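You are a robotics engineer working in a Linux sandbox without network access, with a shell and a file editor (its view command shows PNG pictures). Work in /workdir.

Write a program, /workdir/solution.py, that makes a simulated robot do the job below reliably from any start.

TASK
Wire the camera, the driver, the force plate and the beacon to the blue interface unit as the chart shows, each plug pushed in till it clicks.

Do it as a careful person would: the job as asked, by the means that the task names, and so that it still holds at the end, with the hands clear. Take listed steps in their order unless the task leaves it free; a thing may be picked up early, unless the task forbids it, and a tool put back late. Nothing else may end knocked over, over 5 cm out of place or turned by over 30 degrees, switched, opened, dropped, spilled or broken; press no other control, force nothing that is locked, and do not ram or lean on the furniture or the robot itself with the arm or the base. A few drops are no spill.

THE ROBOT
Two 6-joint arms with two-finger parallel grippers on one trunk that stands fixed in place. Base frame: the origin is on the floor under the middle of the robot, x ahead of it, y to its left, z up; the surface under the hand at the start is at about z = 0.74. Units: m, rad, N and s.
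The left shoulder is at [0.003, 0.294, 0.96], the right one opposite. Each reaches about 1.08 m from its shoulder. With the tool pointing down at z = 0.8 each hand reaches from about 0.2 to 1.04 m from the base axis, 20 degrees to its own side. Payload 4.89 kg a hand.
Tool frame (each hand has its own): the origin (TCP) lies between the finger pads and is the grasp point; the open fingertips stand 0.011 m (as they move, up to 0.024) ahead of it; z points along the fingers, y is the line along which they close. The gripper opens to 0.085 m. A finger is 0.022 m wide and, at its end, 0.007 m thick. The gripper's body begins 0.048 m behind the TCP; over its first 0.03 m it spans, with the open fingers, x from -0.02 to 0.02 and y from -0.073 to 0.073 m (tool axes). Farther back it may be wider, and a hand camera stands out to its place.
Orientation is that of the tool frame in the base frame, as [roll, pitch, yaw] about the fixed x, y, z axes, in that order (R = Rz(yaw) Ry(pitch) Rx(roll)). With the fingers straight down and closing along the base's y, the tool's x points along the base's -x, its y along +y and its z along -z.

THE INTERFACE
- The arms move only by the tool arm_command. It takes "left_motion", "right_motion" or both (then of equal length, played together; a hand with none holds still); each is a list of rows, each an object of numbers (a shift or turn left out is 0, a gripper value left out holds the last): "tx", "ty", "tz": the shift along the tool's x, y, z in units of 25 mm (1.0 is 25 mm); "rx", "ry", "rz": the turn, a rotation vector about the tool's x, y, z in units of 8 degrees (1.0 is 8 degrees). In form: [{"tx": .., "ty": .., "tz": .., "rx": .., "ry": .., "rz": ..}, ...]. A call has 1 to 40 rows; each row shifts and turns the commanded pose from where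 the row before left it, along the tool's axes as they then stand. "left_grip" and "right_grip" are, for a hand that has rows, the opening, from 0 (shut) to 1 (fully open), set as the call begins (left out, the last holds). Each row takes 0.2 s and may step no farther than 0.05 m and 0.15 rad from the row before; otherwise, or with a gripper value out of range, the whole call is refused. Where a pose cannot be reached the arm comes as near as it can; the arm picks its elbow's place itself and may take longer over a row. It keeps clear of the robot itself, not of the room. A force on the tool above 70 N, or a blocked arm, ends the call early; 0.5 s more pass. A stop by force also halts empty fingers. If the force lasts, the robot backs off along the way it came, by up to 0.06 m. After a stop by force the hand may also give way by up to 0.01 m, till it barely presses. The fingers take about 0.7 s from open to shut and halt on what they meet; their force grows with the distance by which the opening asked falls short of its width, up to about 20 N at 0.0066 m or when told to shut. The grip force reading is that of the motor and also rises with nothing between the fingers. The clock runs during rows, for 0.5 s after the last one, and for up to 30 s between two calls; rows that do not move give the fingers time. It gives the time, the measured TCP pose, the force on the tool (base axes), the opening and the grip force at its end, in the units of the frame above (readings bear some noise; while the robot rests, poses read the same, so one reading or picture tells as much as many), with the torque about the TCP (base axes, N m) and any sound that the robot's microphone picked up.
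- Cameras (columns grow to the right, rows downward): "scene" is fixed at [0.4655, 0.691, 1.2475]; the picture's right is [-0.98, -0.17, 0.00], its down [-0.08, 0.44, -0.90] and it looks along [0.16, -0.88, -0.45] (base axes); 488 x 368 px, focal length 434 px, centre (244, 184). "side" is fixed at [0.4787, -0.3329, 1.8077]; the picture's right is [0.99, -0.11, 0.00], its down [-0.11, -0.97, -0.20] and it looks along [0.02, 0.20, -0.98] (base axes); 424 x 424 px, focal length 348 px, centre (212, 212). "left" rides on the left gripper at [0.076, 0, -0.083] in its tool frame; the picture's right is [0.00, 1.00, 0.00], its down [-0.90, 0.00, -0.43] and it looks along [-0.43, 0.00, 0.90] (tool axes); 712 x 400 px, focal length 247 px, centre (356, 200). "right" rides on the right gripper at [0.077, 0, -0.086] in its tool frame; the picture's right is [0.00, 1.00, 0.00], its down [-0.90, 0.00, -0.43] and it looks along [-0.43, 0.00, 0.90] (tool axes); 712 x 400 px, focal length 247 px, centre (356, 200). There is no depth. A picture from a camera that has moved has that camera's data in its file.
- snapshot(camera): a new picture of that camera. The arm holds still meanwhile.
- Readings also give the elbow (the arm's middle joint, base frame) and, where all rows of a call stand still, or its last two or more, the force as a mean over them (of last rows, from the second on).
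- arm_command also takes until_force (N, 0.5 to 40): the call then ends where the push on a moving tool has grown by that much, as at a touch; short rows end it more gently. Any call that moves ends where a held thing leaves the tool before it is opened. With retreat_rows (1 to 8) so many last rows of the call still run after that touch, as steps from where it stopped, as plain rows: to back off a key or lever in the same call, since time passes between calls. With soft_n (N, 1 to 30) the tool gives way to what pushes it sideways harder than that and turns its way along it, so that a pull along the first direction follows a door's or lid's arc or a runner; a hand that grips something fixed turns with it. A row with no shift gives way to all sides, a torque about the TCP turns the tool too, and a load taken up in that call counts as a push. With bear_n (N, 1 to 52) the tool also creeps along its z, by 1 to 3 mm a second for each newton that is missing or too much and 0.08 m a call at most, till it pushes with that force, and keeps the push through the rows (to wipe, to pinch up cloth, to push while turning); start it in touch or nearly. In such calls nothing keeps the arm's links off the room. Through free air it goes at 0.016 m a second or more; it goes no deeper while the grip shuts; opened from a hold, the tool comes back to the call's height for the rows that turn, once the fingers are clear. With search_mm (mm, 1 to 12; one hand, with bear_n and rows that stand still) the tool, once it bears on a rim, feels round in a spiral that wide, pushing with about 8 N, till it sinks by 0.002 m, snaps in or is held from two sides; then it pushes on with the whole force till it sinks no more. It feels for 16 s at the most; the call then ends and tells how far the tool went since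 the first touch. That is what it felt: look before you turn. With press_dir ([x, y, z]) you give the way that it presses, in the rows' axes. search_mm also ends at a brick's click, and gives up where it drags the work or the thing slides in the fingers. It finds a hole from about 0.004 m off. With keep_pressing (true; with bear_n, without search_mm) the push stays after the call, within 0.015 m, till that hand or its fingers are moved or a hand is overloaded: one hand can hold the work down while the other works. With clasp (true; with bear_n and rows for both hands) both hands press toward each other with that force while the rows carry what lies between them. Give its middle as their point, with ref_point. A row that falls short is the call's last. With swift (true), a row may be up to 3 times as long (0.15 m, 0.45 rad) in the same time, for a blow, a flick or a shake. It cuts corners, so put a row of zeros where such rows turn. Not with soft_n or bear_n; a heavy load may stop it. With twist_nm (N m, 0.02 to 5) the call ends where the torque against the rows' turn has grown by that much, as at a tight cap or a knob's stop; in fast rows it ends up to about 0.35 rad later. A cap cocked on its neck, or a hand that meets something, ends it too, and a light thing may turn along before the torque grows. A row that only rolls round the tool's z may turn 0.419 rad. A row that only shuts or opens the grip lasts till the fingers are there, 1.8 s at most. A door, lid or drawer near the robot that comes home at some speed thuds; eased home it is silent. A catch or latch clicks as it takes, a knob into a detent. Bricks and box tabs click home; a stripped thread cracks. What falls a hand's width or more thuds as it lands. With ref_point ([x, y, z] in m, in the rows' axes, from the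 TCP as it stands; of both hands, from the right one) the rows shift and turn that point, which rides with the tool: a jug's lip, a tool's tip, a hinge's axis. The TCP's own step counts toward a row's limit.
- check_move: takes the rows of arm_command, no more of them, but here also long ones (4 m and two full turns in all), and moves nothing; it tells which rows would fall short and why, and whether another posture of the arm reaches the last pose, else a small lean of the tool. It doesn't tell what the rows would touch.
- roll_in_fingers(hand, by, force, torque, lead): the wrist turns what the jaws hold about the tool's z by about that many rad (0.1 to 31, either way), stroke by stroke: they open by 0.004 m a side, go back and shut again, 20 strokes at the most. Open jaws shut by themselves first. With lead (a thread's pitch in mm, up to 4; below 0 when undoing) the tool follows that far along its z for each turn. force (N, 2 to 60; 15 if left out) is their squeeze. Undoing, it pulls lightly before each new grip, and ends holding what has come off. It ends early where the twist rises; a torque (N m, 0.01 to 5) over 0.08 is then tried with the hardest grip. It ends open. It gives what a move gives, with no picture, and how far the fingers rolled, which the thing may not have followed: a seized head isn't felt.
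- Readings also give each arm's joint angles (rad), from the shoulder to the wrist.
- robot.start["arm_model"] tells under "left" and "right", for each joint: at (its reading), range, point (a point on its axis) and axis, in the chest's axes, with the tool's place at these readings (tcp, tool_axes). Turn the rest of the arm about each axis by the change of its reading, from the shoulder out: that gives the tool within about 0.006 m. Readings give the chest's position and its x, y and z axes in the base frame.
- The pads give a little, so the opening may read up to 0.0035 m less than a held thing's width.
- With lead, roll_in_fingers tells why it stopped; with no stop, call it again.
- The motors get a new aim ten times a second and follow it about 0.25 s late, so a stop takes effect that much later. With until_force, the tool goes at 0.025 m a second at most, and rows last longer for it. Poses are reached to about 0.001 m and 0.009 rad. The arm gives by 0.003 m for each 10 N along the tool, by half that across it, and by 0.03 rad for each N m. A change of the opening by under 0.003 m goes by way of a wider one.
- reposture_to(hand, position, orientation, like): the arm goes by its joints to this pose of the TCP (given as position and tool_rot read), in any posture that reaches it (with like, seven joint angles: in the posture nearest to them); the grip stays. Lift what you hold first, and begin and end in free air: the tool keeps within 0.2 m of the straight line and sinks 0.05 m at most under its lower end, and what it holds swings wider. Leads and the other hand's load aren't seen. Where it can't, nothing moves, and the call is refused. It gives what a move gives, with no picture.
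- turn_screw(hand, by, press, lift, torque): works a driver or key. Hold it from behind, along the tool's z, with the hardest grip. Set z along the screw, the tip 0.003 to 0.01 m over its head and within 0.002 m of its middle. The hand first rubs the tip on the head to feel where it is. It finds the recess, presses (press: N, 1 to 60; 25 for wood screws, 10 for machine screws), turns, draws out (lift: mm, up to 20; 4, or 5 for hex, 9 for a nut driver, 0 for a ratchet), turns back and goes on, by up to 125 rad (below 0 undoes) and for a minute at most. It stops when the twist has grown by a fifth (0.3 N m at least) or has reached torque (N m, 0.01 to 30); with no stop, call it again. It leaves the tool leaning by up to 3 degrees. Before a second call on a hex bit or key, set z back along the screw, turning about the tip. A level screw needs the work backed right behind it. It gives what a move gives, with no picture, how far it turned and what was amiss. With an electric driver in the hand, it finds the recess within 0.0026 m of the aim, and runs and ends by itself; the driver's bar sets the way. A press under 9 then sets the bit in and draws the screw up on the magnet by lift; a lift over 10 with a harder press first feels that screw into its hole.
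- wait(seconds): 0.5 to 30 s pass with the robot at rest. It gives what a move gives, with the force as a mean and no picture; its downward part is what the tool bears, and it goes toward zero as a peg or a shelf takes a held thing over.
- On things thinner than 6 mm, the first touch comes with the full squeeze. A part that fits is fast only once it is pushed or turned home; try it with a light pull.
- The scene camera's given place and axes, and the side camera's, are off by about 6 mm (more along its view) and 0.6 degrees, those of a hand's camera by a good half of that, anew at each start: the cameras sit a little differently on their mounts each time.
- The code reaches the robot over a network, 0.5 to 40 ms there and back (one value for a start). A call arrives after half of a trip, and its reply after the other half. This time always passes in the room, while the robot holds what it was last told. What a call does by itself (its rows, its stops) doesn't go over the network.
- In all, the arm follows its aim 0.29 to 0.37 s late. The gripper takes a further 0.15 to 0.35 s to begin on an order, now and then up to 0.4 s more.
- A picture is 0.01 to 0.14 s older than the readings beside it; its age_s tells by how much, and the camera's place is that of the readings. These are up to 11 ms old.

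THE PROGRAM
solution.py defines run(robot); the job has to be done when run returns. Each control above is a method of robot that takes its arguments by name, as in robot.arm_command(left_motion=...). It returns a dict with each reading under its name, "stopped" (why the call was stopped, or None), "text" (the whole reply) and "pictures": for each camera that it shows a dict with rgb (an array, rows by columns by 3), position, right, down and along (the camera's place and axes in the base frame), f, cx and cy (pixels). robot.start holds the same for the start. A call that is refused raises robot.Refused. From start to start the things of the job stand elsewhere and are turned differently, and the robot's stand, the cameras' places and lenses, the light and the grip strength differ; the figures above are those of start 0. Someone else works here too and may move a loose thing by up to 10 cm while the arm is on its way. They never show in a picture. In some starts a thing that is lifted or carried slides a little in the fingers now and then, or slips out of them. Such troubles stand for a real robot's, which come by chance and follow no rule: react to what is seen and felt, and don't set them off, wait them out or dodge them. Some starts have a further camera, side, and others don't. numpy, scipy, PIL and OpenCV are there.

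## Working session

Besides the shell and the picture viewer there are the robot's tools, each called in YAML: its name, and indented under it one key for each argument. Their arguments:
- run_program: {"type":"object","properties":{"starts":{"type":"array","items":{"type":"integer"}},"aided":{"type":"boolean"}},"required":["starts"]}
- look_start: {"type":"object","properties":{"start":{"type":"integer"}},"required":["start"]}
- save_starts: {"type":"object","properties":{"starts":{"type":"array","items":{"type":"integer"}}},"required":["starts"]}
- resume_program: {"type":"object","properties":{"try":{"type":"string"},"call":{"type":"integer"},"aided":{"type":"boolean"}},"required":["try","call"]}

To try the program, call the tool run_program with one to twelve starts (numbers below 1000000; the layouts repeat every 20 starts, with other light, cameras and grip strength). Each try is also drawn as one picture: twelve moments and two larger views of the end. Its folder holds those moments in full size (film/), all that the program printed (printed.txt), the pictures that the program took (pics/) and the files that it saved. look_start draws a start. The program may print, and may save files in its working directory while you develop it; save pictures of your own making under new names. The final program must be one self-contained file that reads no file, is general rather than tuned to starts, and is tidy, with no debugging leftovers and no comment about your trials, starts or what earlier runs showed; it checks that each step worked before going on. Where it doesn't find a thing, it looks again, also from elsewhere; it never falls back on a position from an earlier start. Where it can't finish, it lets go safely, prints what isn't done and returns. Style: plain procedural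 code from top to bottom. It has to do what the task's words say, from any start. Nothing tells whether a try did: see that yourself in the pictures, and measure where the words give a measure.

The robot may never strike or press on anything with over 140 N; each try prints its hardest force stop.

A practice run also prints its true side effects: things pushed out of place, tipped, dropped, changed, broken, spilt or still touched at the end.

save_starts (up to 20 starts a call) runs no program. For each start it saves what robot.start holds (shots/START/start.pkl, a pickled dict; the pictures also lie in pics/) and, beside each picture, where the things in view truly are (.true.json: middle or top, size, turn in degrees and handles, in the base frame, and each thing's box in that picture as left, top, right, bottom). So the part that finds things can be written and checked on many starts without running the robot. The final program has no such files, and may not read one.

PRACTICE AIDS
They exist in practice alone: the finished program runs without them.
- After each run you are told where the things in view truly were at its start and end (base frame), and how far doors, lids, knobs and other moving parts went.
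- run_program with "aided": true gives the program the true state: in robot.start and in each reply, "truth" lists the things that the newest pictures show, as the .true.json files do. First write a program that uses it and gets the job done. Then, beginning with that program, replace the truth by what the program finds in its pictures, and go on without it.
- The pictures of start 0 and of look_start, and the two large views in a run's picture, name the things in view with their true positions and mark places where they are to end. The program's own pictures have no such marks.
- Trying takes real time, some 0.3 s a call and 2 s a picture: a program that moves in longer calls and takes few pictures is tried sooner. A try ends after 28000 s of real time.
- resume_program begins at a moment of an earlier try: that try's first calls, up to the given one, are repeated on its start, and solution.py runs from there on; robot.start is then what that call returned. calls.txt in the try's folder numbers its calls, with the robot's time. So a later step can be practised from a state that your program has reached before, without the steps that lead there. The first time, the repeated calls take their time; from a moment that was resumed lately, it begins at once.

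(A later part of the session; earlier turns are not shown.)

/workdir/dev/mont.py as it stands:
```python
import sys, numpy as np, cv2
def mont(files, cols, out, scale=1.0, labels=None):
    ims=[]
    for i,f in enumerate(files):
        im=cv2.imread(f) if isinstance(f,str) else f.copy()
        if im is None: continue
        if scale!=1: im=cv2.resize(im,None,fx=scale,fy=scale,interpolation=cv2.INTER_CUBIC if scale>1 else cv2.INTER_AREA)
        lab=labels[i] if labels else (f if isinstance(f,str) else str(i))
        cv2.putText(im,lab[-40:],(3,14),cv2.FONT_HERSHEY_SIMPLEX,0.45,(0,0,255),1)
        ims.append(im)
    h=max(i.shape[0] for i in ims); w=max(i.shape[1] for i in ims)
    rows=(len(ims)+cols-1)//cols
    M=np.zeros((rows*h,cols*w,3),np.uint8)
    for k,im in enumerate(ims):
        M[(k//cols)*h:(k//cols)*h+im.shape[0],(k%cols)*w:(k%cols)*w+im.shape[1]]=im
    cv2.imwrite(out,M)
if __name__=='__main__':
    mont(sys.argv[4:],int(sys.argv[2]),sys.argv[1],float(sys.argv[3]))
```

View /workdir/v/d.png

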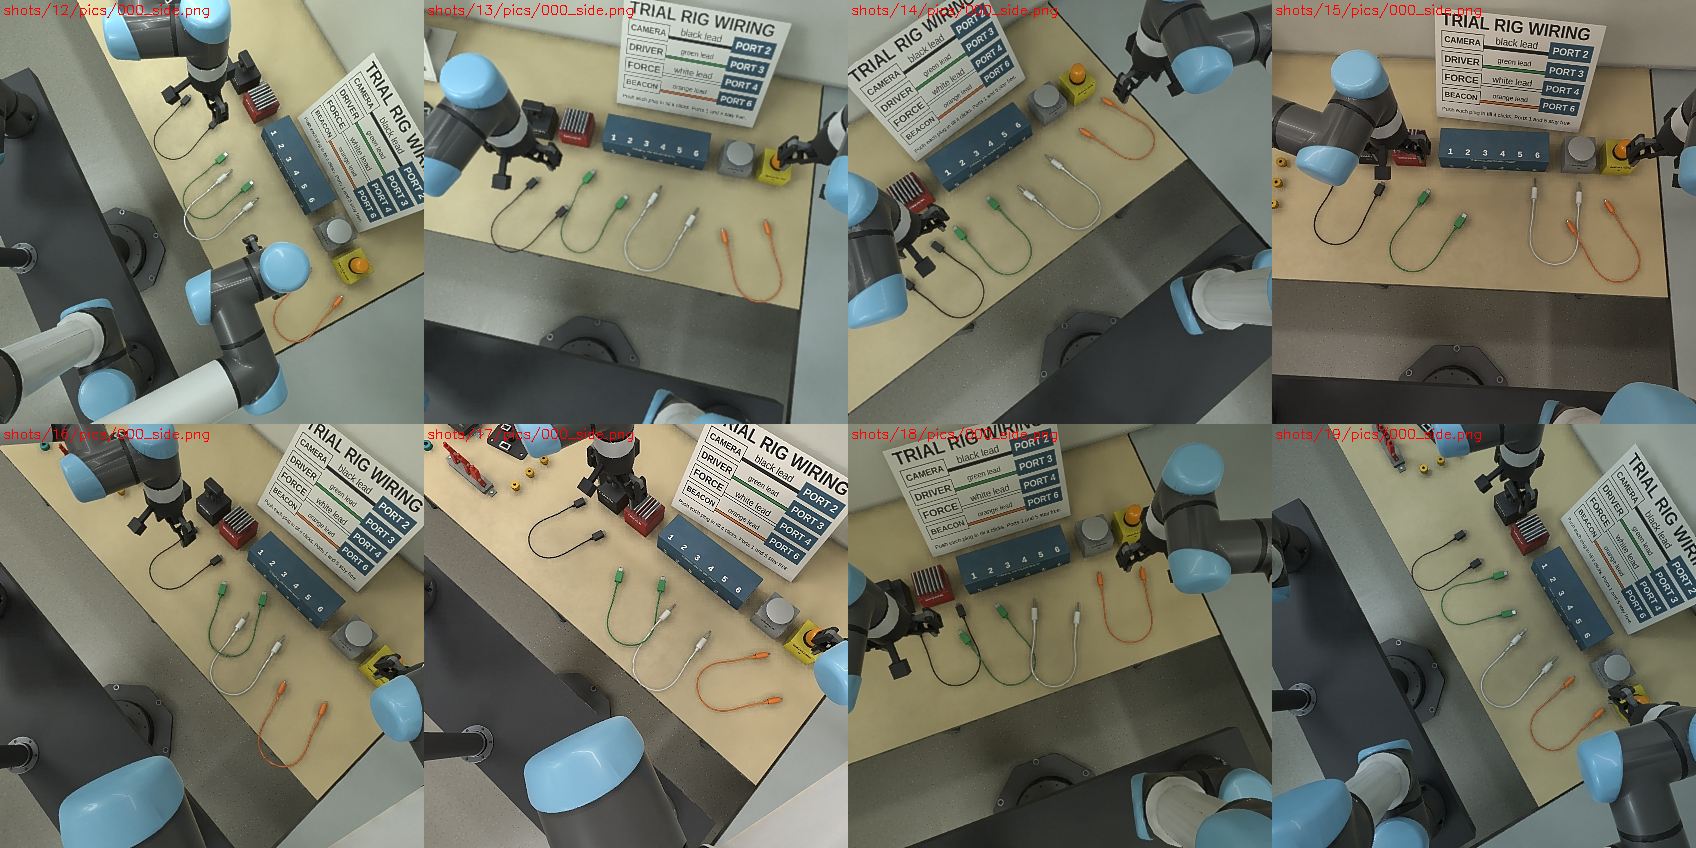

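```bash
cd /workdir; cat > dev/base.py <<'E'
import numpy as np, pickle, time
from scipy.spatial.transform import Rotation as Rot
DOWN=np.diag([-1.,1.,-1.])
def att(yaw,tilt,roll=0):
    return Rot.from_euler('z',yaw,degrees=True).as_matrix()@Rot.from_euler('x',roll,degrees=True).as_matrix()@Rot.from_euler('y',-tilt,degrees=True).as_matrix()@DOWN
def pose(r,h):
    return np.array(r[h+'_position']),Rot.from_euler('xyz',r[h+'_tool_rot']).as_matrix()
def rows(p0,R0,p1,R1,step=0.04,turn=0.12):
    w=Rot.from_matrix(R0.T@R1).as_rotvec()
    n=int(max(1,np.ceil(np.linalg.norm(p1-p0)/step),np.ceil(np.linalg.norm(w)/turn)))
    out=[]
    for i in range(n):
        R=R0@Rot.from_rotvec(w*i/n).as_matrix()
        t=R.T@(p1-p0)/n/0.025; q=np.degrees(w/n)/8
        out.append(dict(zip(['tx','ty','tz','rx','ry','rz'],map(float,[*t,*q]))))
    return out
S={}
LOG=[]
def go(robot,h,p,R,grip=None,step=0.04,still=0,**kw):
    p=np.array(p,float)
    p0,R0=pose(S['r'],h)
    a={h+'_motion':rows(p0,R0,p,R,step)+[{}]*still}
    if grip is not None: a[h+'_grip']=grip
    t=time.time()
    r=S['r']=robot.arm_command(**a,**kw)
    p1,R1=pose(r,h)
    print('go',h,p.round(4),'err',((p1-p)*1000).round(1),np.degrees(Rot.from_matrix(R1@R.T).as_rotvec()).round(2),r['stopped'],'F',r[h+'_wrist_force'],'w',r[h+'_gripper_width'],r[h+'_gripper_force'],'t',r['clock'],list(r.get('pictures',{})),round(time.time()-t,1),{k:v for k,v in r.items() if k not in robot.start})
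    return r
def snap(robot,c,tag=''):
    t=time.time()
    r=robot.snapshot(camera=c)
    LOG.append((tag,c,r))
    if 'left_position' in r: S['r']=r
    return r
def dump():
    pickle.dump(LOG,open('log.pkl','wb'))
E
cat dev/base.py > solution.py; cat >> solution.py <<'E'
def run(robot):
    S['r']=robot.start
    h='left'
    r=go(robot,h,[0.65,0.0,0.95],att(0,15))
    print(r['text'])
    r=snap(robot,h); print(r['text'],list(r))
    for y in [0.19,0.10,0.0,-0.1]:
        go(robot,h,[0.75,y,0.82],att(0,40),still=2); snap(robot,h)
    go(robot,'right',[0.6,-0.6,1.0],att(0,15))
    go(robot,h,[0.75,-0.05,0.86],att(0,70))
    for y in [-0.05,-0.15,-0.25]:
        go(robot,h,[0.835,y,0.85],att(0,70),still=2); snap(robot,h)
    snap(robot,'scene')
    go(robot,h,[0.70,-0.1,0.90],att(0,15))
    for p,yaw in [([0.696,0.215],-21),([0.673,-0.003],-15),([0.685,-0.219],6),([0.688,-0.295],-16)]:
        go(robot,h,[p[0]+0.04,p[1],0.785],att(yaw,0),still=2); snap(robot,h)
        go(robot,h,[p[0]+0.0,p[1],0.83],att(yaw,0),still=2); snap(robot,h)
    go(robot,h,[0.65,0.1,0.9],att(0,15))
    for g in [0.5,0.3,0.2,0.0]:
        go(robot,h,[0.65,0.1,0.9],att(0,15),grip=g,still=5); snap(robot,h)
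    dump()
E
```

```text
(no output)
```

run_program:
  starts: [0]
  aided: true

```text
start 0: the program ran to its end; ended at 44 s after 45 calls; force stops 0; side effects: none; picture: runs/002_start0/film.png
truly, at the start (base frame, m): black lead middle [0.562, 0.2, 0.743]; black lead plug middle [0.696, 0.215, 0.747], turned -111.0 degrees; black lead plug middle [0.651, 0.099, 0.747], turned -111.0 degrees; green lead middle [0.54, -0.031, 0.743]; green lead plug middle [0.673, -0.003, 0.748], turned -105.0 degrees; green lead plug middle [0.641, -0.123, 0.748], turned -105.0 degrees; white lead middle [0.561, -0.296, 0.744]; white lead plug middle [0.696, -0.343, 0.748], turned -84.0 degrees; white lead plug middle [0.685, -0.219, 0.748], turned -84.0 degrees; orange lead middle [0.558, -0.316, 0.743]; orange lead plug middle [0.655, -0.415, 0.747], turned -110.0 degrees; orange lead plug middle [0.688, -0.295, 0.747], turned -106.0 degrees
truly, at the end (base frame, m): black lead middle [0.562, 0.2, 0.743]; black lead plug middle [0.696, 0.215, 0.747], turned -111.0 degrees; black lead plug middle [0.651, 0.099, 0.747], turned -111.0 degrees; green lead middle [0.54, -0.031, 0.743]; green lead plug middle [0.673, -0.003, 0.748], turned -105.0 degrees; green lead plug middle [0.641, -0.123, 0.748], turned -105.0 degrees; white lead middle [0.561, -0.296, 0.744]; white lead plug middle [0.696, -0.343, 0.748], turned -84.0 degrees; white lead plug middle [0.685, -0.219, 0.748], turned -84.0 degrees; orange lead middle [0.558, -0.316, 0.743]; orange lead plug middle [0.655, -0.415, 0.747], turned -110.0 degrees; orange lead plug middle [0.688, -0.295, 0.747], turned -106.0 degrees; thumb nut middle [0.647, 0.43, 0.751], turned -90.0 degrees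; thumb nut middle [0.709, 0.43, 0.751], turned -90.0 degrees; thumb nut middle [0.771, 0.43, 0.751], turned -90.0 degrees; wiring chart middle [1.006, -0.089, 0.873], turned -88.0 degrees
 -2.793]}
go left [ 0.725 -0.219  0.785] err [-1.6 -1.7  0.7] [ 0.2   0.02 -0.35] None F [0.4, 0.9, -0.3] w 0.0853 0.0 t 29.8 [] 0.8 {'left_mean force': [-0.3, -0.25, 1.02], 'right_mean force': [-0.11, 0.13, 0.18], "left joints allow a turn about the tool's z of": [3.665, -2.269]}
go left [ 0.685 -0.219  0.83 ] err [-0.7 -0.9  0.3] [-0.2  -0.02  0.22] None F [0.2, -0.4, -0.4] w 0.0853 0.1 t 31.3 [] 0.5 {'left_mean force': [-0.46, 0.2, -0.19], 'right_mean force': [0.14, -0.24, -0.32], "left joints allow a turn about the tool's z of": [3.665, -2.269]}
go left [ 0.728 -0.295  0.785] err [-27.3  50.6  28. ] [-0.29 -0.48 13.9 ] None F [-0.5, -0.1, -0.1] w 0.0853 0.1 t 32.3 [] 0.4 {'left hand out of reach, approached as far as the arm can': 'row 2 (row 2: joint 3 at its end (1 is at the shoulder); short by 0.014 m and 0.052 rad)', "left joints allow a turn about the tool's z of": [3.665, -2.443]}
go left [ 0.688 -0.295  0.83 ] err [ 11.1  48.3 -15.7] [-0.4  -0.46 12.87] None F [0.2, -0.4, 0.2] w 0.0853 0.2 t 33.2 [] 0.4 {'left hand out of reach, approached as far as the arm can': 'row 1 (row 1: joint 3 at its end (1 is at the shoulder); short by 0.016 m and 0.07 rad)', "left joints allow a turn about the tool's z of": [3.665, -2.443]}
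go left [0.65 0.1  0.9 ] err [ 0.3 -1.1  5.6] [-0.09  0.1   0.07] None F [0.1, 0.2, 0.1] w 0.0853 0.1 t 36.2 [] 1.1 {"left joints allow a turn about the tool's z of": [3.316, -2.618]}
go left [0.65 0.1  0.9 ] err [-1.2  0.5 -1.6] [-0.2   0.1   0.04] None F [0.7, 0.1, -0.5] w 0.0434 0.1 t 38.0 [] 0.7 {'left_mean force': [0.06, -0.12, 0.03], 'right_mean force': [-0.15, 0.07, -0.09], "left joints allow a turn about the tool's z of": [3.316, -2.618]}
go left [0.65 0.1  0.9 ] err [ 0.2 -1.6 -0.4] [ 0.31 -0.18  0.12] None F [0.2, 0.3, -0.2] w 0.025 0.1 t 39.9 [] 0.7 {'left_mean force': [0.32, 0.01, -0.06], 'right_mean force': [0.09, -0.23, -0.03], "left joints allow a turn about the tool's z of": [3.316, -2.618]}
go left [0.65 0.1  0.9 ] err [ 0.9 -0.2 -1.4] [ 0.31 -0.18  0.12] None F [-0.8, -0.2, -0.4] w 0.0172 0.0 t 41.7 [] 0.8 {'left_mean force': [0.08, -0.21, 0.04], 'right_mean force': [-0.03, -0.03, -0.03], "left joints allow a turn about the tool's z of": [3.316, -2.618]}
go left [0.65 0.1  0.9 ] err [-0.3  0.6 -0.3] [-0.31  0.22  0.12] None F [0.3, 0.1, 0.6] w 0.0 15.2 t 43.5 [] 0.8 {'left_mean force': [0.11, 0.32, -0.06], 'right_mean force': [-0.07, -0.08, 0.03], "left joints allow a turn about the tool's z of": [3.316, -2.618]}
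```

```bash
cd /workdir; ls runs/002_start0 runs/002_start0/pics | head -30 | tr '\n' ' '; head -60 runs/002_start0/printed.txt | cut -c1-170; head -5 runs/002_start0/calls.txt | cut -c1-200; python3 dev/mont.py v/a.png 2 1.3 $(ls runs/002_start0/pics/*left.png | sed -n 2,9p)
```

```text
runs/002_start0: calls.txt film film.png log.pkl pics printed.txt solution.py  runs/002_start0/pics: 000_left.json 000_left.png 000_right.json 000_right.png 000_scene.json 000_scene.png 000_side.json 000_side.png 002_left.json 002_left.png 004_left.json 004_left.png 007_left.json 007_left.png 009_left.json 009_left.png 011_left.json 011_left.png 016_left.json 016_left.png go left [0.65 0.   0.95] err [ 0.1 -0.3 -1. ] [0.2  0.16 0.14] None F [0.8, -0.2, 0.5] w 0.0853 0.2 t 1.7 [] 0.8 {"left joints allow a turn about the tool's z of": [3.491
clock: 1.7
left_position: [0.6501, -0.0003, 0.949]
left_tool_rot: [3.138, 0.259, -3.14]
left_wrist_force: [0.8, -0.2, 0.5]
left_wrist_torque: [0.01, -0.02, 0.01]
left_gripper_width: 0.0853
left_gripper_force: 0.2
left_joint angles: [0.473, 0.52, 0.0, 1.497, 2.246, 1.691, 0.461]
left_elbow: [0.2435, 0.3177, 1.3299]
right_position: [0.6403, -0.43, 1.0307]
right_tool_rot: [3.141, 0.0, 3.141]
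right_wrist_force: [-0.6, -0.3, -0.9]
right_wrist_torque: [0.0, 0.0, -0.01]
right_gripper_width: 0.085
right_gripper_force: 0.2
right_joint angles: [-0.25, 0.206, 0.0, 1.632, 1.838, 1.571, -0.25]
right_elbow: [0.1459, -0.4345, 1.3771]
left joints allow a turn about the tool's z of: [3.491, -2.443]
chest position: [-0.0001, -0.0002, 0.96]
chest axes: [[1.0, 0.0, 0.0001], [0.0, 1.0, 0.0], [-0.0001, 0.0, 1.0]]
taken ['stopped', 'text', 'taken', 'truth', 'pictures']
go left [0.75 0.19 0.82] err [1.1 2.7 1. ] [-0.25 -0.11 -0.24] None F [0.4, 0.7, 0.1] w 0.0853 0.1 t 4.1 [] 1.0 {'left_mean force': [0.19, 0.43, 0.14], 'right_mean force'
go left [0.75 0.1  0.82] err [-1.  -4.2 -1.2] [0.29 0.01 0.33] None F [0.5, -0.2, 0.0] w 0.0853 0.0 t 5.8 [] 0.6 {'left_mean force': [0.24, -0.34, 0.16], 'right_mean forc
go left [0.75 0.   0.82] err [ 0.2  0.9 -0.1] [-0.25  0.01 -0.24] None F [-0.2, -0.4, -0.6] w 0.0853 0.0 t 7.4 [] 0.6 {'left_mean force': [-0.17, -0.38, -0.07], 'right_me
go left [ 0.75 -0.1   0.82] err [ 0.   0.5 -1.7] [-0.03  0.12  0.01] None F [0.4, 0.2, 0.3] w 0.0853 0.0 t 9.1 [] 0.6 {'left_mean force': [0.34, -0.49, 0.09], 'right_mean
go right [ 0.6 -0.6  1. ] err [-1.1  0.8 -0.7] [ 0.09 -0.01  0.34] None F [0.3, -0.7, 0.0] w 0.085 0.1 t 10.7 [] 0.6 {"right joints allow a turn about the tool's z of": [
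go left [ 0.75 -0.05  0.86] err [0.7 0.9 2.1] [ 0.13  0.21 -0.19] None F [-0.6, 0.9, -0.1] w 0.0853 0.0 t 12.3 [] 0.6 {"left joints allow a turn about the tool's z of": [
go left [ 0.835 -0.05   0.85 ] err [ 1.2 -1.4  0.3] [-0.16 -0.42  0.03] None F [-0.2, -0.9, -1.1] w 0.0853 0.0 t 13.9 [] 0.8 {'left_mean force': [1.27, -0.59, -0.02], 'ri
go left [ 0.835 -0.15   0.85 ] err [-1.6  2.9  0.9] [0.29 0.33 0.12] None F [0.9, 0.5, -0.7] w 0.0853 0.0 t 15.6 [] 0.6 {'left_mean force': [0.22, -0.26, 0.37], 'right_me
go left [ 0.835 -0.25   0.85 ] err [-1.2  2.6  0. ] [-0.13 -0.07  0.14] None F [-0.1, -0.7, 0.5] w 0.0853 0.0 t 17.0 [] 0.6 {'left hand out of reach, approached as far as
go left [ 0.7 -0.1  0.9] err [-1.   0.   1.2] [ 0.02 -0.3  -0.03] None F [-0.4, -0.9, 0.2] w 0.0853 0.1 t 19.6 [] 0.9 {"left joints allow a turn about the tool's z of": [
go left [0.736 0.215 0.785] err [3.8 2.7 0.1] [-0.04  0.14 -0.  ] None F [-1.1, -0.1, -0.2] w 0.0853 0.1 t 22.4 [] 1.0 {'left_mean force': [0.01, 0.56, 0.01], 'right_mean
go left [0.696 0.215 0.83 ] err [-1.4 -0.1 -1.4] [-0.09  0.03 -0.  ] None F [0.4, -0.2, 1.2] w 0.0853 0.0 t 23.9 [] 0.5 {'left_mean force': [-0.76, -0.43, 0.42], 'right_m
go left [ 0.713 -0.003  0.785] err [ 0.7 -2.8 -0.7] [0.27 0.22 0.01] None F [-1.1, -0.5, -0.1] w 0.0853 0.0 t 26.1 [] 0.8 {'left_mean force': [-0.05, -0.74, -0.32], 'righ
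go left [ 0.673 -0.003  0.83 ] err [-1.   2.  -2.9] [-0.21 -0.    0.01] None F [-0.1, -1.1, -0.1] w 0.0853 0.1 t 27.6 [] 0.5 {'left_mean force': [-0.42, 0.26, 0.16], 'rig
go left [ 0.725 -0.219  0.785] err [-1.6 -1.7  0.7] [ 0.2   0.02 -0.35] None F [0.4, 0.9, -0.3] w 0.0853 0.0 t 29.8 [] 0.8 {'left_mean force': [-0.3, -0.25, 1.02], 'right
go left [ 0.685 -0.219  0.83 ] err [-0.7 -0.9  0.3] [-0.2  -0.02  0.22] None F [0.2, -0.4, -0.4] w 0.0853 0.1 t 31.3 [] 0.5 {'left_mean force': [-0.46, 0.2, -0.19], 'righ
go left [ 0.728 -0.295  0.785] err [-27.3  50.6  28. ] [-0.29 -0.48 13.9 ] None F [-0.5, -0.1, -0.1] w 0.0853 0.1 t 32.3 [] 0.4 {'left hand out of reach, approached as fa
go left [ 0.688 -0.295  0.83 ] err [ 11.1  48.3 -15.7] [-0.4  -0.46 12.87] None F [0.2, -0.4, 0.2] w 0.0853 0.2 t 33.2 [] 0.4 {'left hand out of reach, approached as far 
go left [0.65 0.1  0.9 ] err [ 0.3 -1.1  5.6] [-0.09  0.1   0.07] None F [0.1, 0.2, 0.1] w 0.0853 0.1 t 36.2 [] 1.1 {"left joints allow a turn about the tool's z of": [3.
go left [0.65 0.1  0.9 ] err [-1.2  0.5 -1.6] [-0.2   0.1   0.04] None F [0.7, 0.1, -0.5] w 0.0434 0.1 t 38.0 [] 0.7 {'left_mean force': [0.06, -0.12, 0.03], 'right_mean 
go left [0.65 0.1  0.9 ] err [ 0.2 -1.6 -0.4] [ 0.31 -0.18  0.12] None F [0.2, 0.3, -0.2] w 0.025 0.1 t 39.9 [] 0.7 {'left_mean force': [0.32, 0.01, -0.06], 'right_mean f
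go left [0.65 0.1  0.9 ] err [ 0.9 -0.2 -1.4] [ 0.31 -0.18  0.12] None F [-0.8, -0.2, -0.4] w 0.0172 0.0 t 41.7 [] 0.8 {'left_mean force': [0.08, -0.21, 0.04], 'right_mea
go left [0.65 0.1  0.9 ] err [-0.3  0.6 -0.3] [-0.31  0.22  0.12] None F [0.3, 0.1, 0.6] w 0.0 15.2 t 43.5 [] 0.8 {'left_mean force': [0.11, 0.32, -0.06], 'right_mean for
1 1.7 s arm_command
2 1.7 s snapshot
3 4.1 s arm_command
4 4.1 s snapshot
5 5.8 s arm_command
```

View /workdir/v/a.png

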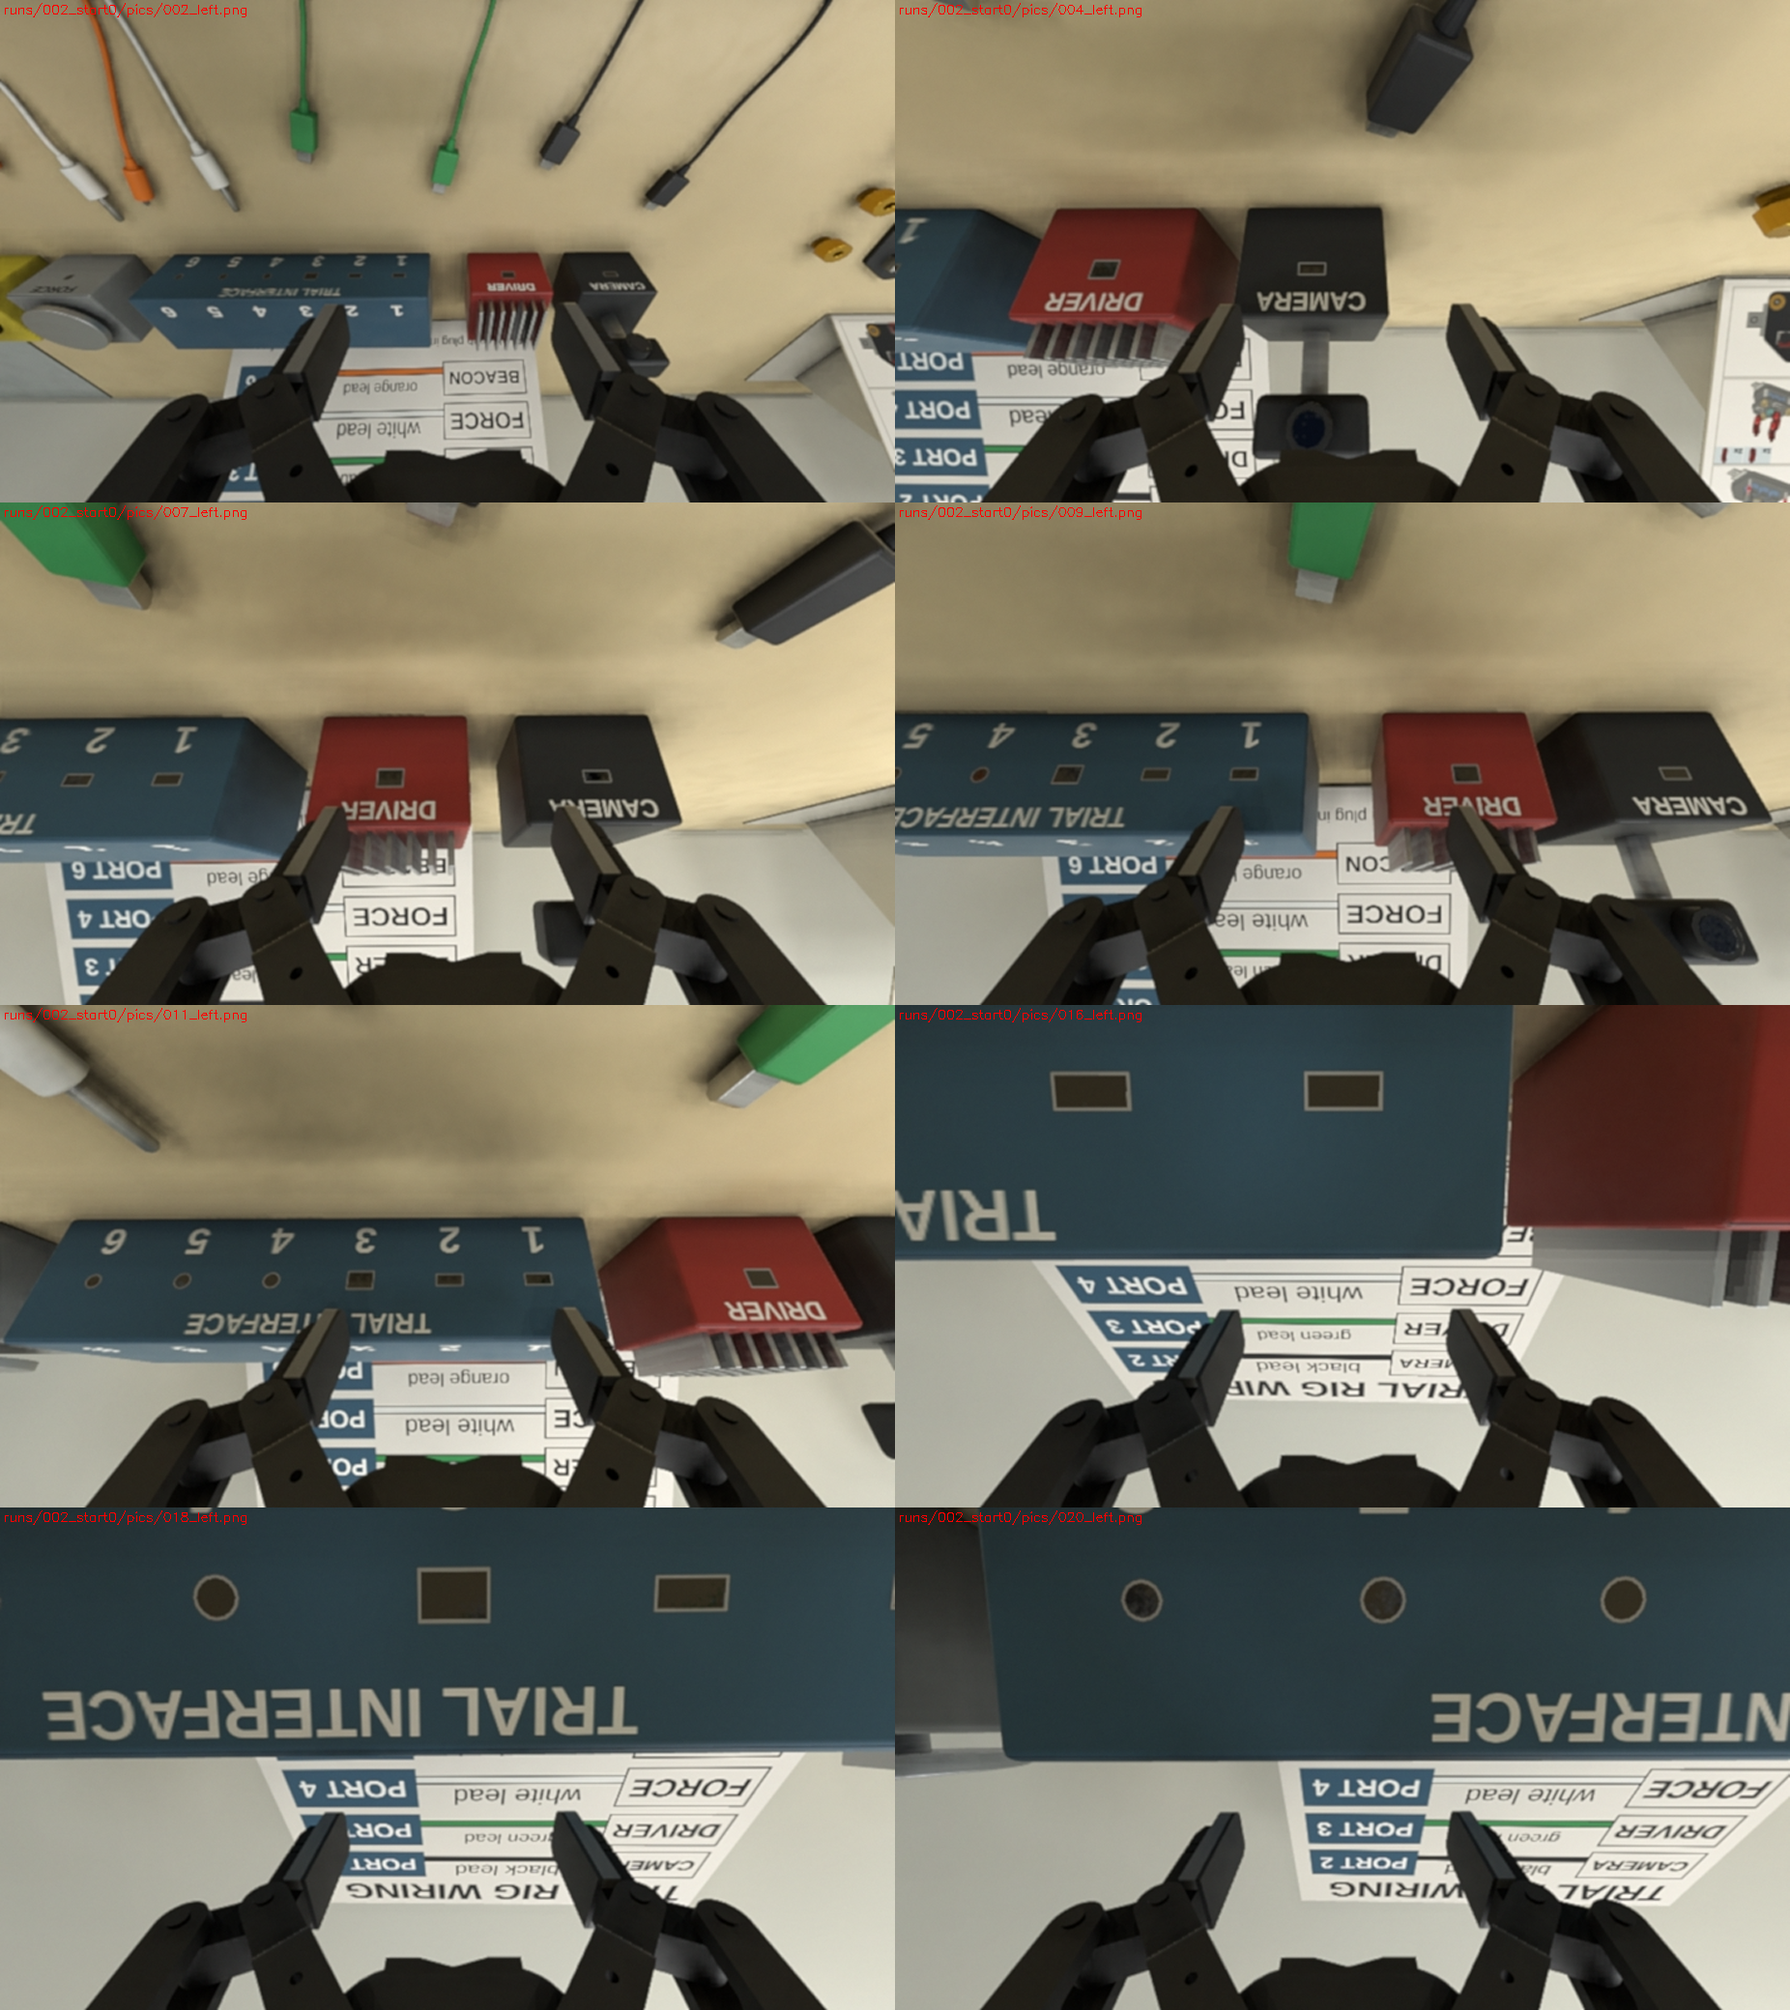

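```bash
cd /workdir; python3 dev/mont.py v/a.png 2 1 $(ls runs/002_start0/pics/*left.png | sed -n '10,15p;20,21p'); python3 - <<'E'
import pickle,numpy as np
L=pickle.load(open('runs/002_start0/log.pkl','rb'))
print(L[1][2]['taken'],{k:v for k,v in L[1][2]['pictures']['left'].items() if k!='rgb'})
print(set(t['name'] for l in L for t in l[2]['truth']) if isinstance(L[0][2]['truth'],list) else L[0][2]['truth'])
E
grep "out of reach" runs/002_start0/printed.txt | cut -c120-330
```

```text
 {'position': array([0.6397, 0.1931, 0.836 ]), 'right': array([ 0.0028,  1.    , -0.004 ]), 'down': array([0.4132, 0.0025, 0.9106]), 'along': array([ 0.9106, -0.0043, -0.4132]), 'f': 246.9, 'cx': 356.0, 'cy': 200.0, 'age_s': 0.016}
{'wiring chart', 'black lead plug', 'orange lead plug', 'white lead plug', 'thumb nut', 'black lead', 'white lead', 'orange lead', 'green lead plug', 'palm plate', 'green lead'}
 0.6 {'left hand out of reach, approached as far as the arm can': 'row 3 (row 3: joint 3 at its end (1 is at the shoulder); short by 0.004 m and 0.0 rad)', "left joints allow a turn about the tool's z of": [3.31
3 [] 0.4 {'left hand out of reach, approached as far as the arm can': 'row 2 (row 2: joint 3 at its end (1 is at the shoulder); short by 0.014 m and 0.052 rad)', "left joints allow a turn about the tool's z of":
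[] 0.4 {'left hand out of reach, approached as far as the arm can': 'row 1 (row 1: joint 3 at its end (1 is at the shoulder); short by 0.016 m and 0.07 rad)', "left joints allow a turn about the tool's z of": [3
```

View /workdir/v/a.png

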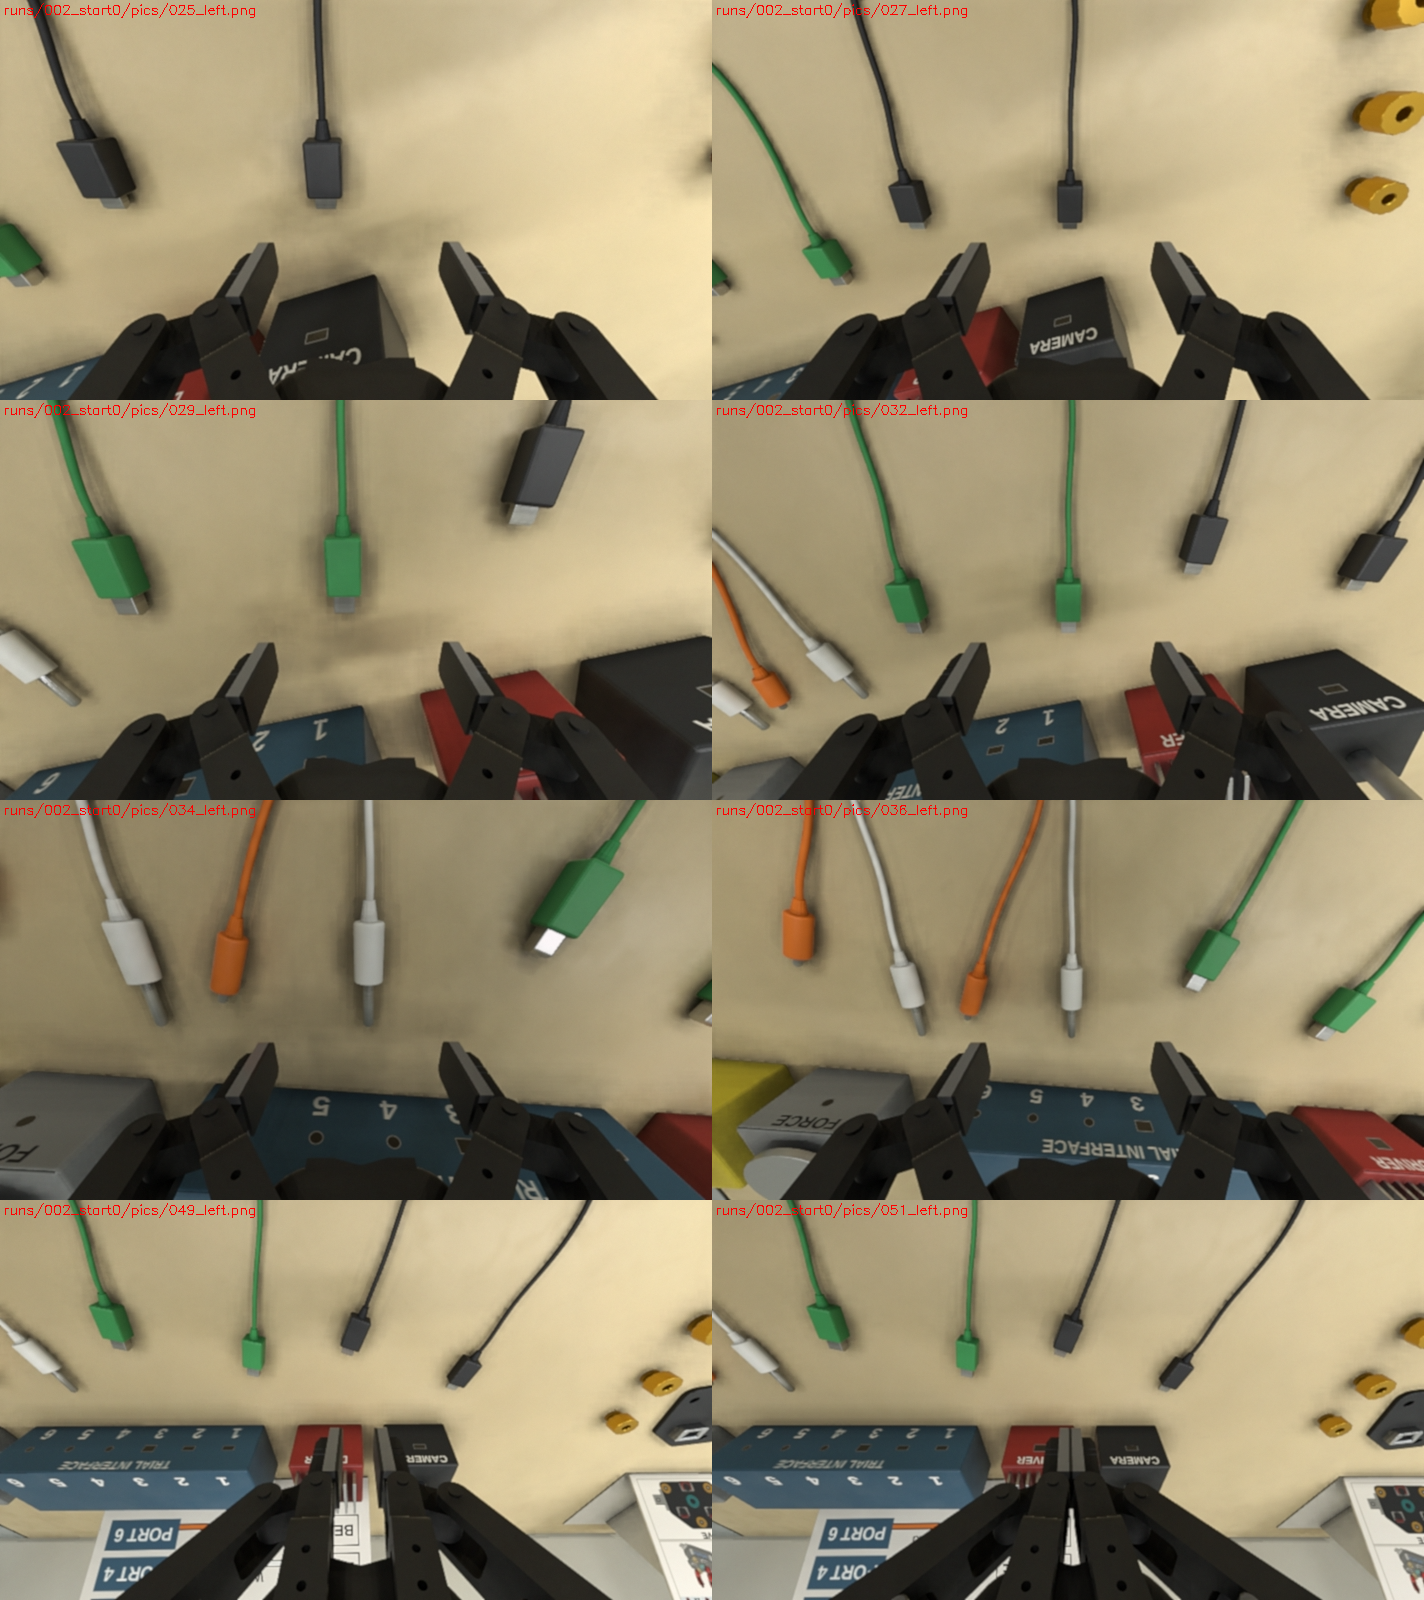

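```bash
cd /workdir; python3 - <<'E'
s=open('dev/base.py').read()
s=s.replace("    p0,R0=pose(S['r'],h)\n","    p0,R0=S.get(h) or pose(S['r'],h)\n    S[h]=(p,R)\n")
s=s[:s.index("    print('go'")]+"""    ex={k:v for k,v in r.items() if k not in robot.start and 'allow' not in k and 'mean' not in k}
    P('go',h[0],p.round(4),'err',((p1-p)*1000).round(1),np.degrees(Rot.from_matrix(R1@R.T).as_rotvec()).round(2),r['stopped'] or '','F',r.get(h+'_mean force',r[h+'_wrist_force']),'w',r[h+'_gripper_width'],r[h+'_gripper_force'],'t',r['clock'],ex or '')
    return r
def P(*a):
    print(*a,file=open('out.txt','a'))
"""+s[s.index("def snap"):]
s=s.replace("LOG.append((tag,c,r))","LOG.append((tag,c,r,{k:v for k,v in S['r'].items() if k!='pictures'}))")
open('dev/base.py','w').write(s)
E
cat dev/base.py > solution.py; cat >> solution.py <<'E'
def run(robot):
    S['r']=robot.start
    h='left'
    R=att(0,15)
    p=np.array([0.70,0.0,0.85])
    go(robot,h,p,R)
    for i in range(3): go(robot,h,p,R)
    for d in [[0,0.0005,0]]*5+[[0,-0.0005,0]]*5+[[0,0,0.0005]]*4+[[0,0,-0.0005]]*4+[[0.005,0,0]]*3+[[0,0.05,0],[0,0,0],[0,0,0],[0,-0.05,0],[0,0,0],[0,0,0]]:
        p=p+d; go(robot,h,p,R)
    go(robot,'right',[0.6,-0.6,1.0],att(0,15))
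    for y,yaw,tilt,x,z,roll in [(0.2,0,15,0.76,0.79,0),(0.2,-25,30,0.76,0.80,0),(0.1,0,15,0.76,0.79,0),(0.1,25,30,0.76,0.80,0),(0.0,-25,40,0.76,0.81,0),(-0.1,0,15,0.76,0.79,0),(-0.1,-30,35,0.76,0.81,0),(-0.1,25,35,0.76,0.81,0),(-0.1,0,35,0.75,0.84,25),(-0.1,0,35,0.75,0.84,-25),(-0.15,0,55,0.78,0.85,0)]:
        go(robot,h,[x,y,z],att(yaw,tilt,roll),still=4); snap(robot,h)
    go(robot,h,[0.6,0.3,1.0],att(0,15))
    h='right'
    for y,yaw,tilt,x,z,roll in [(-0.5,0,30,0.72,0.85,0),(-0.5,0,15,0.76,0.79,0),(-0.5,25,30,0.76,0.80,0),(-0.5,0,45,0.77,0.82,0),(-0.4,0,45,0.77,0.82,0),(-0.4,0,15,0.76,0.79,0),(-0.4,-25,30,0.76,0.80,0),(-0.3,25,40,0.76,0.81,0),(-0.2,0,15,0.76,0.79,0),(-0.2,30,35,0.76,0.81,0),(-0.2,-25,35,0.76,0.81,0),(-0.2,0,35,0.75,0.84,25),(-0.2,0,35,0.75,0.84,-25),(-0.15,0,55,0.78,0.85,0)]:
        go(robot,h,[x,y,z],att(yaw,tilt,roll),still=4); snap(robot,h)
    go(robot,h,[0.65,-0.4,0.85],att(0,0))
    go(robot,h,[0.66,-0.37,0.80],att(70,20),still=4); snap(robot,h,'plug')
    go(robot,h,[0.69,-0.29,0.80],att(90,20),still=4); snap(robot,h,'plug')
    go(robot,h,[0.66,-0.07,0.80],att(80,20),still=4); snap(robot,h,'plug')
    go(robot,h,[0.6,-0.5,1.0],att(0,0))
    h='left'
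    go(robot,h,[0.65,0.2,0.85],att(-90,0))
    go(robot,h,[0.68,0.16,0.80],att(-105,20),still=4); snap(robot,h,'plug')
    go(robot,h,[0.66,-0.06,0.80],att(-105,20),still=4); snap(robot,h,'plug')
    go(robot,h,[0.6,0.1,1.0],att(0,0))
    dump()
E
```

```text
(no output)
```

run_program:
  starts: [0]
  aided: true

```text
start 0: the program ran to its end; ended at 122 s after 97 calls; force stops 2, the hardest at 116 N; side effects: none; picture: runs/003_start0/film.png
truly, at the start (base frame, m): black lead middle [0.562, 0.2, 0.743]; black lead plug middle [0.696, 0.215, 0.747], turned -111.0 degrees; black lead plug middle [0.651, 0.099, 0.747], turned -111.0 degrees; green lead middle [0.54, -0.031, 0.743]; green lead plug middle [0.673, -0.003, 0.748], turned -105.0 degrees; green lead plug middle [0.641, -0.123, 0.748], turned -105.0 degrees; white lead middle [0.561, -0.296, 0.744]; white lead plug middle [0.696, -0.343, 0.748], turned -84.0 degrees; white lead plug middle [0.685, -0.219, 0.748], turned -84.0 degrees; orange lead middle [0.558, -0.316, 0.743]; orange lead plug middle [0.655, -0.415, 0.747], turned -110.0 degrees; orange lead plug middle [0.688, -0.295, 0.747], turned -106.0 degrees
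truly, at the end (base frame, m): black lead middle [0.562, 0.2, 0.743]; black lead plug middle [0.696, 0.215, 0.747], turned -111.0 degrees; black lead plug middle [0.651, 0.099, 0.747], turned -111.0 degrees; green lead middle [0.54, -0.031, 0.743]; green lead plug middle [0.673, -0.003, 0.748], turned -105.0 degrees; green lead plug middle [0.641, -0.123, 0.748], turned -105.0 degrees; white lead middle [0.561, -0.296, 0.744]; white lead plug middle [0.696, -0.343, 0.748], turned -84.0 degrees; white lead plug middle [0.685, -0.219, 0.748], turned -84.0 degrees; orange lead middle [0.558, -0.316, 0.743]; orange lead plug middle [0.655, -0.415, 0.747], turned -110.0 degrees; orange lead plug middle [0.688, -0.295, 0.747], turned -106.0 degrees; thumb nut middle [0.771, 0.43, 0.751], turned -90.0 degrees
```

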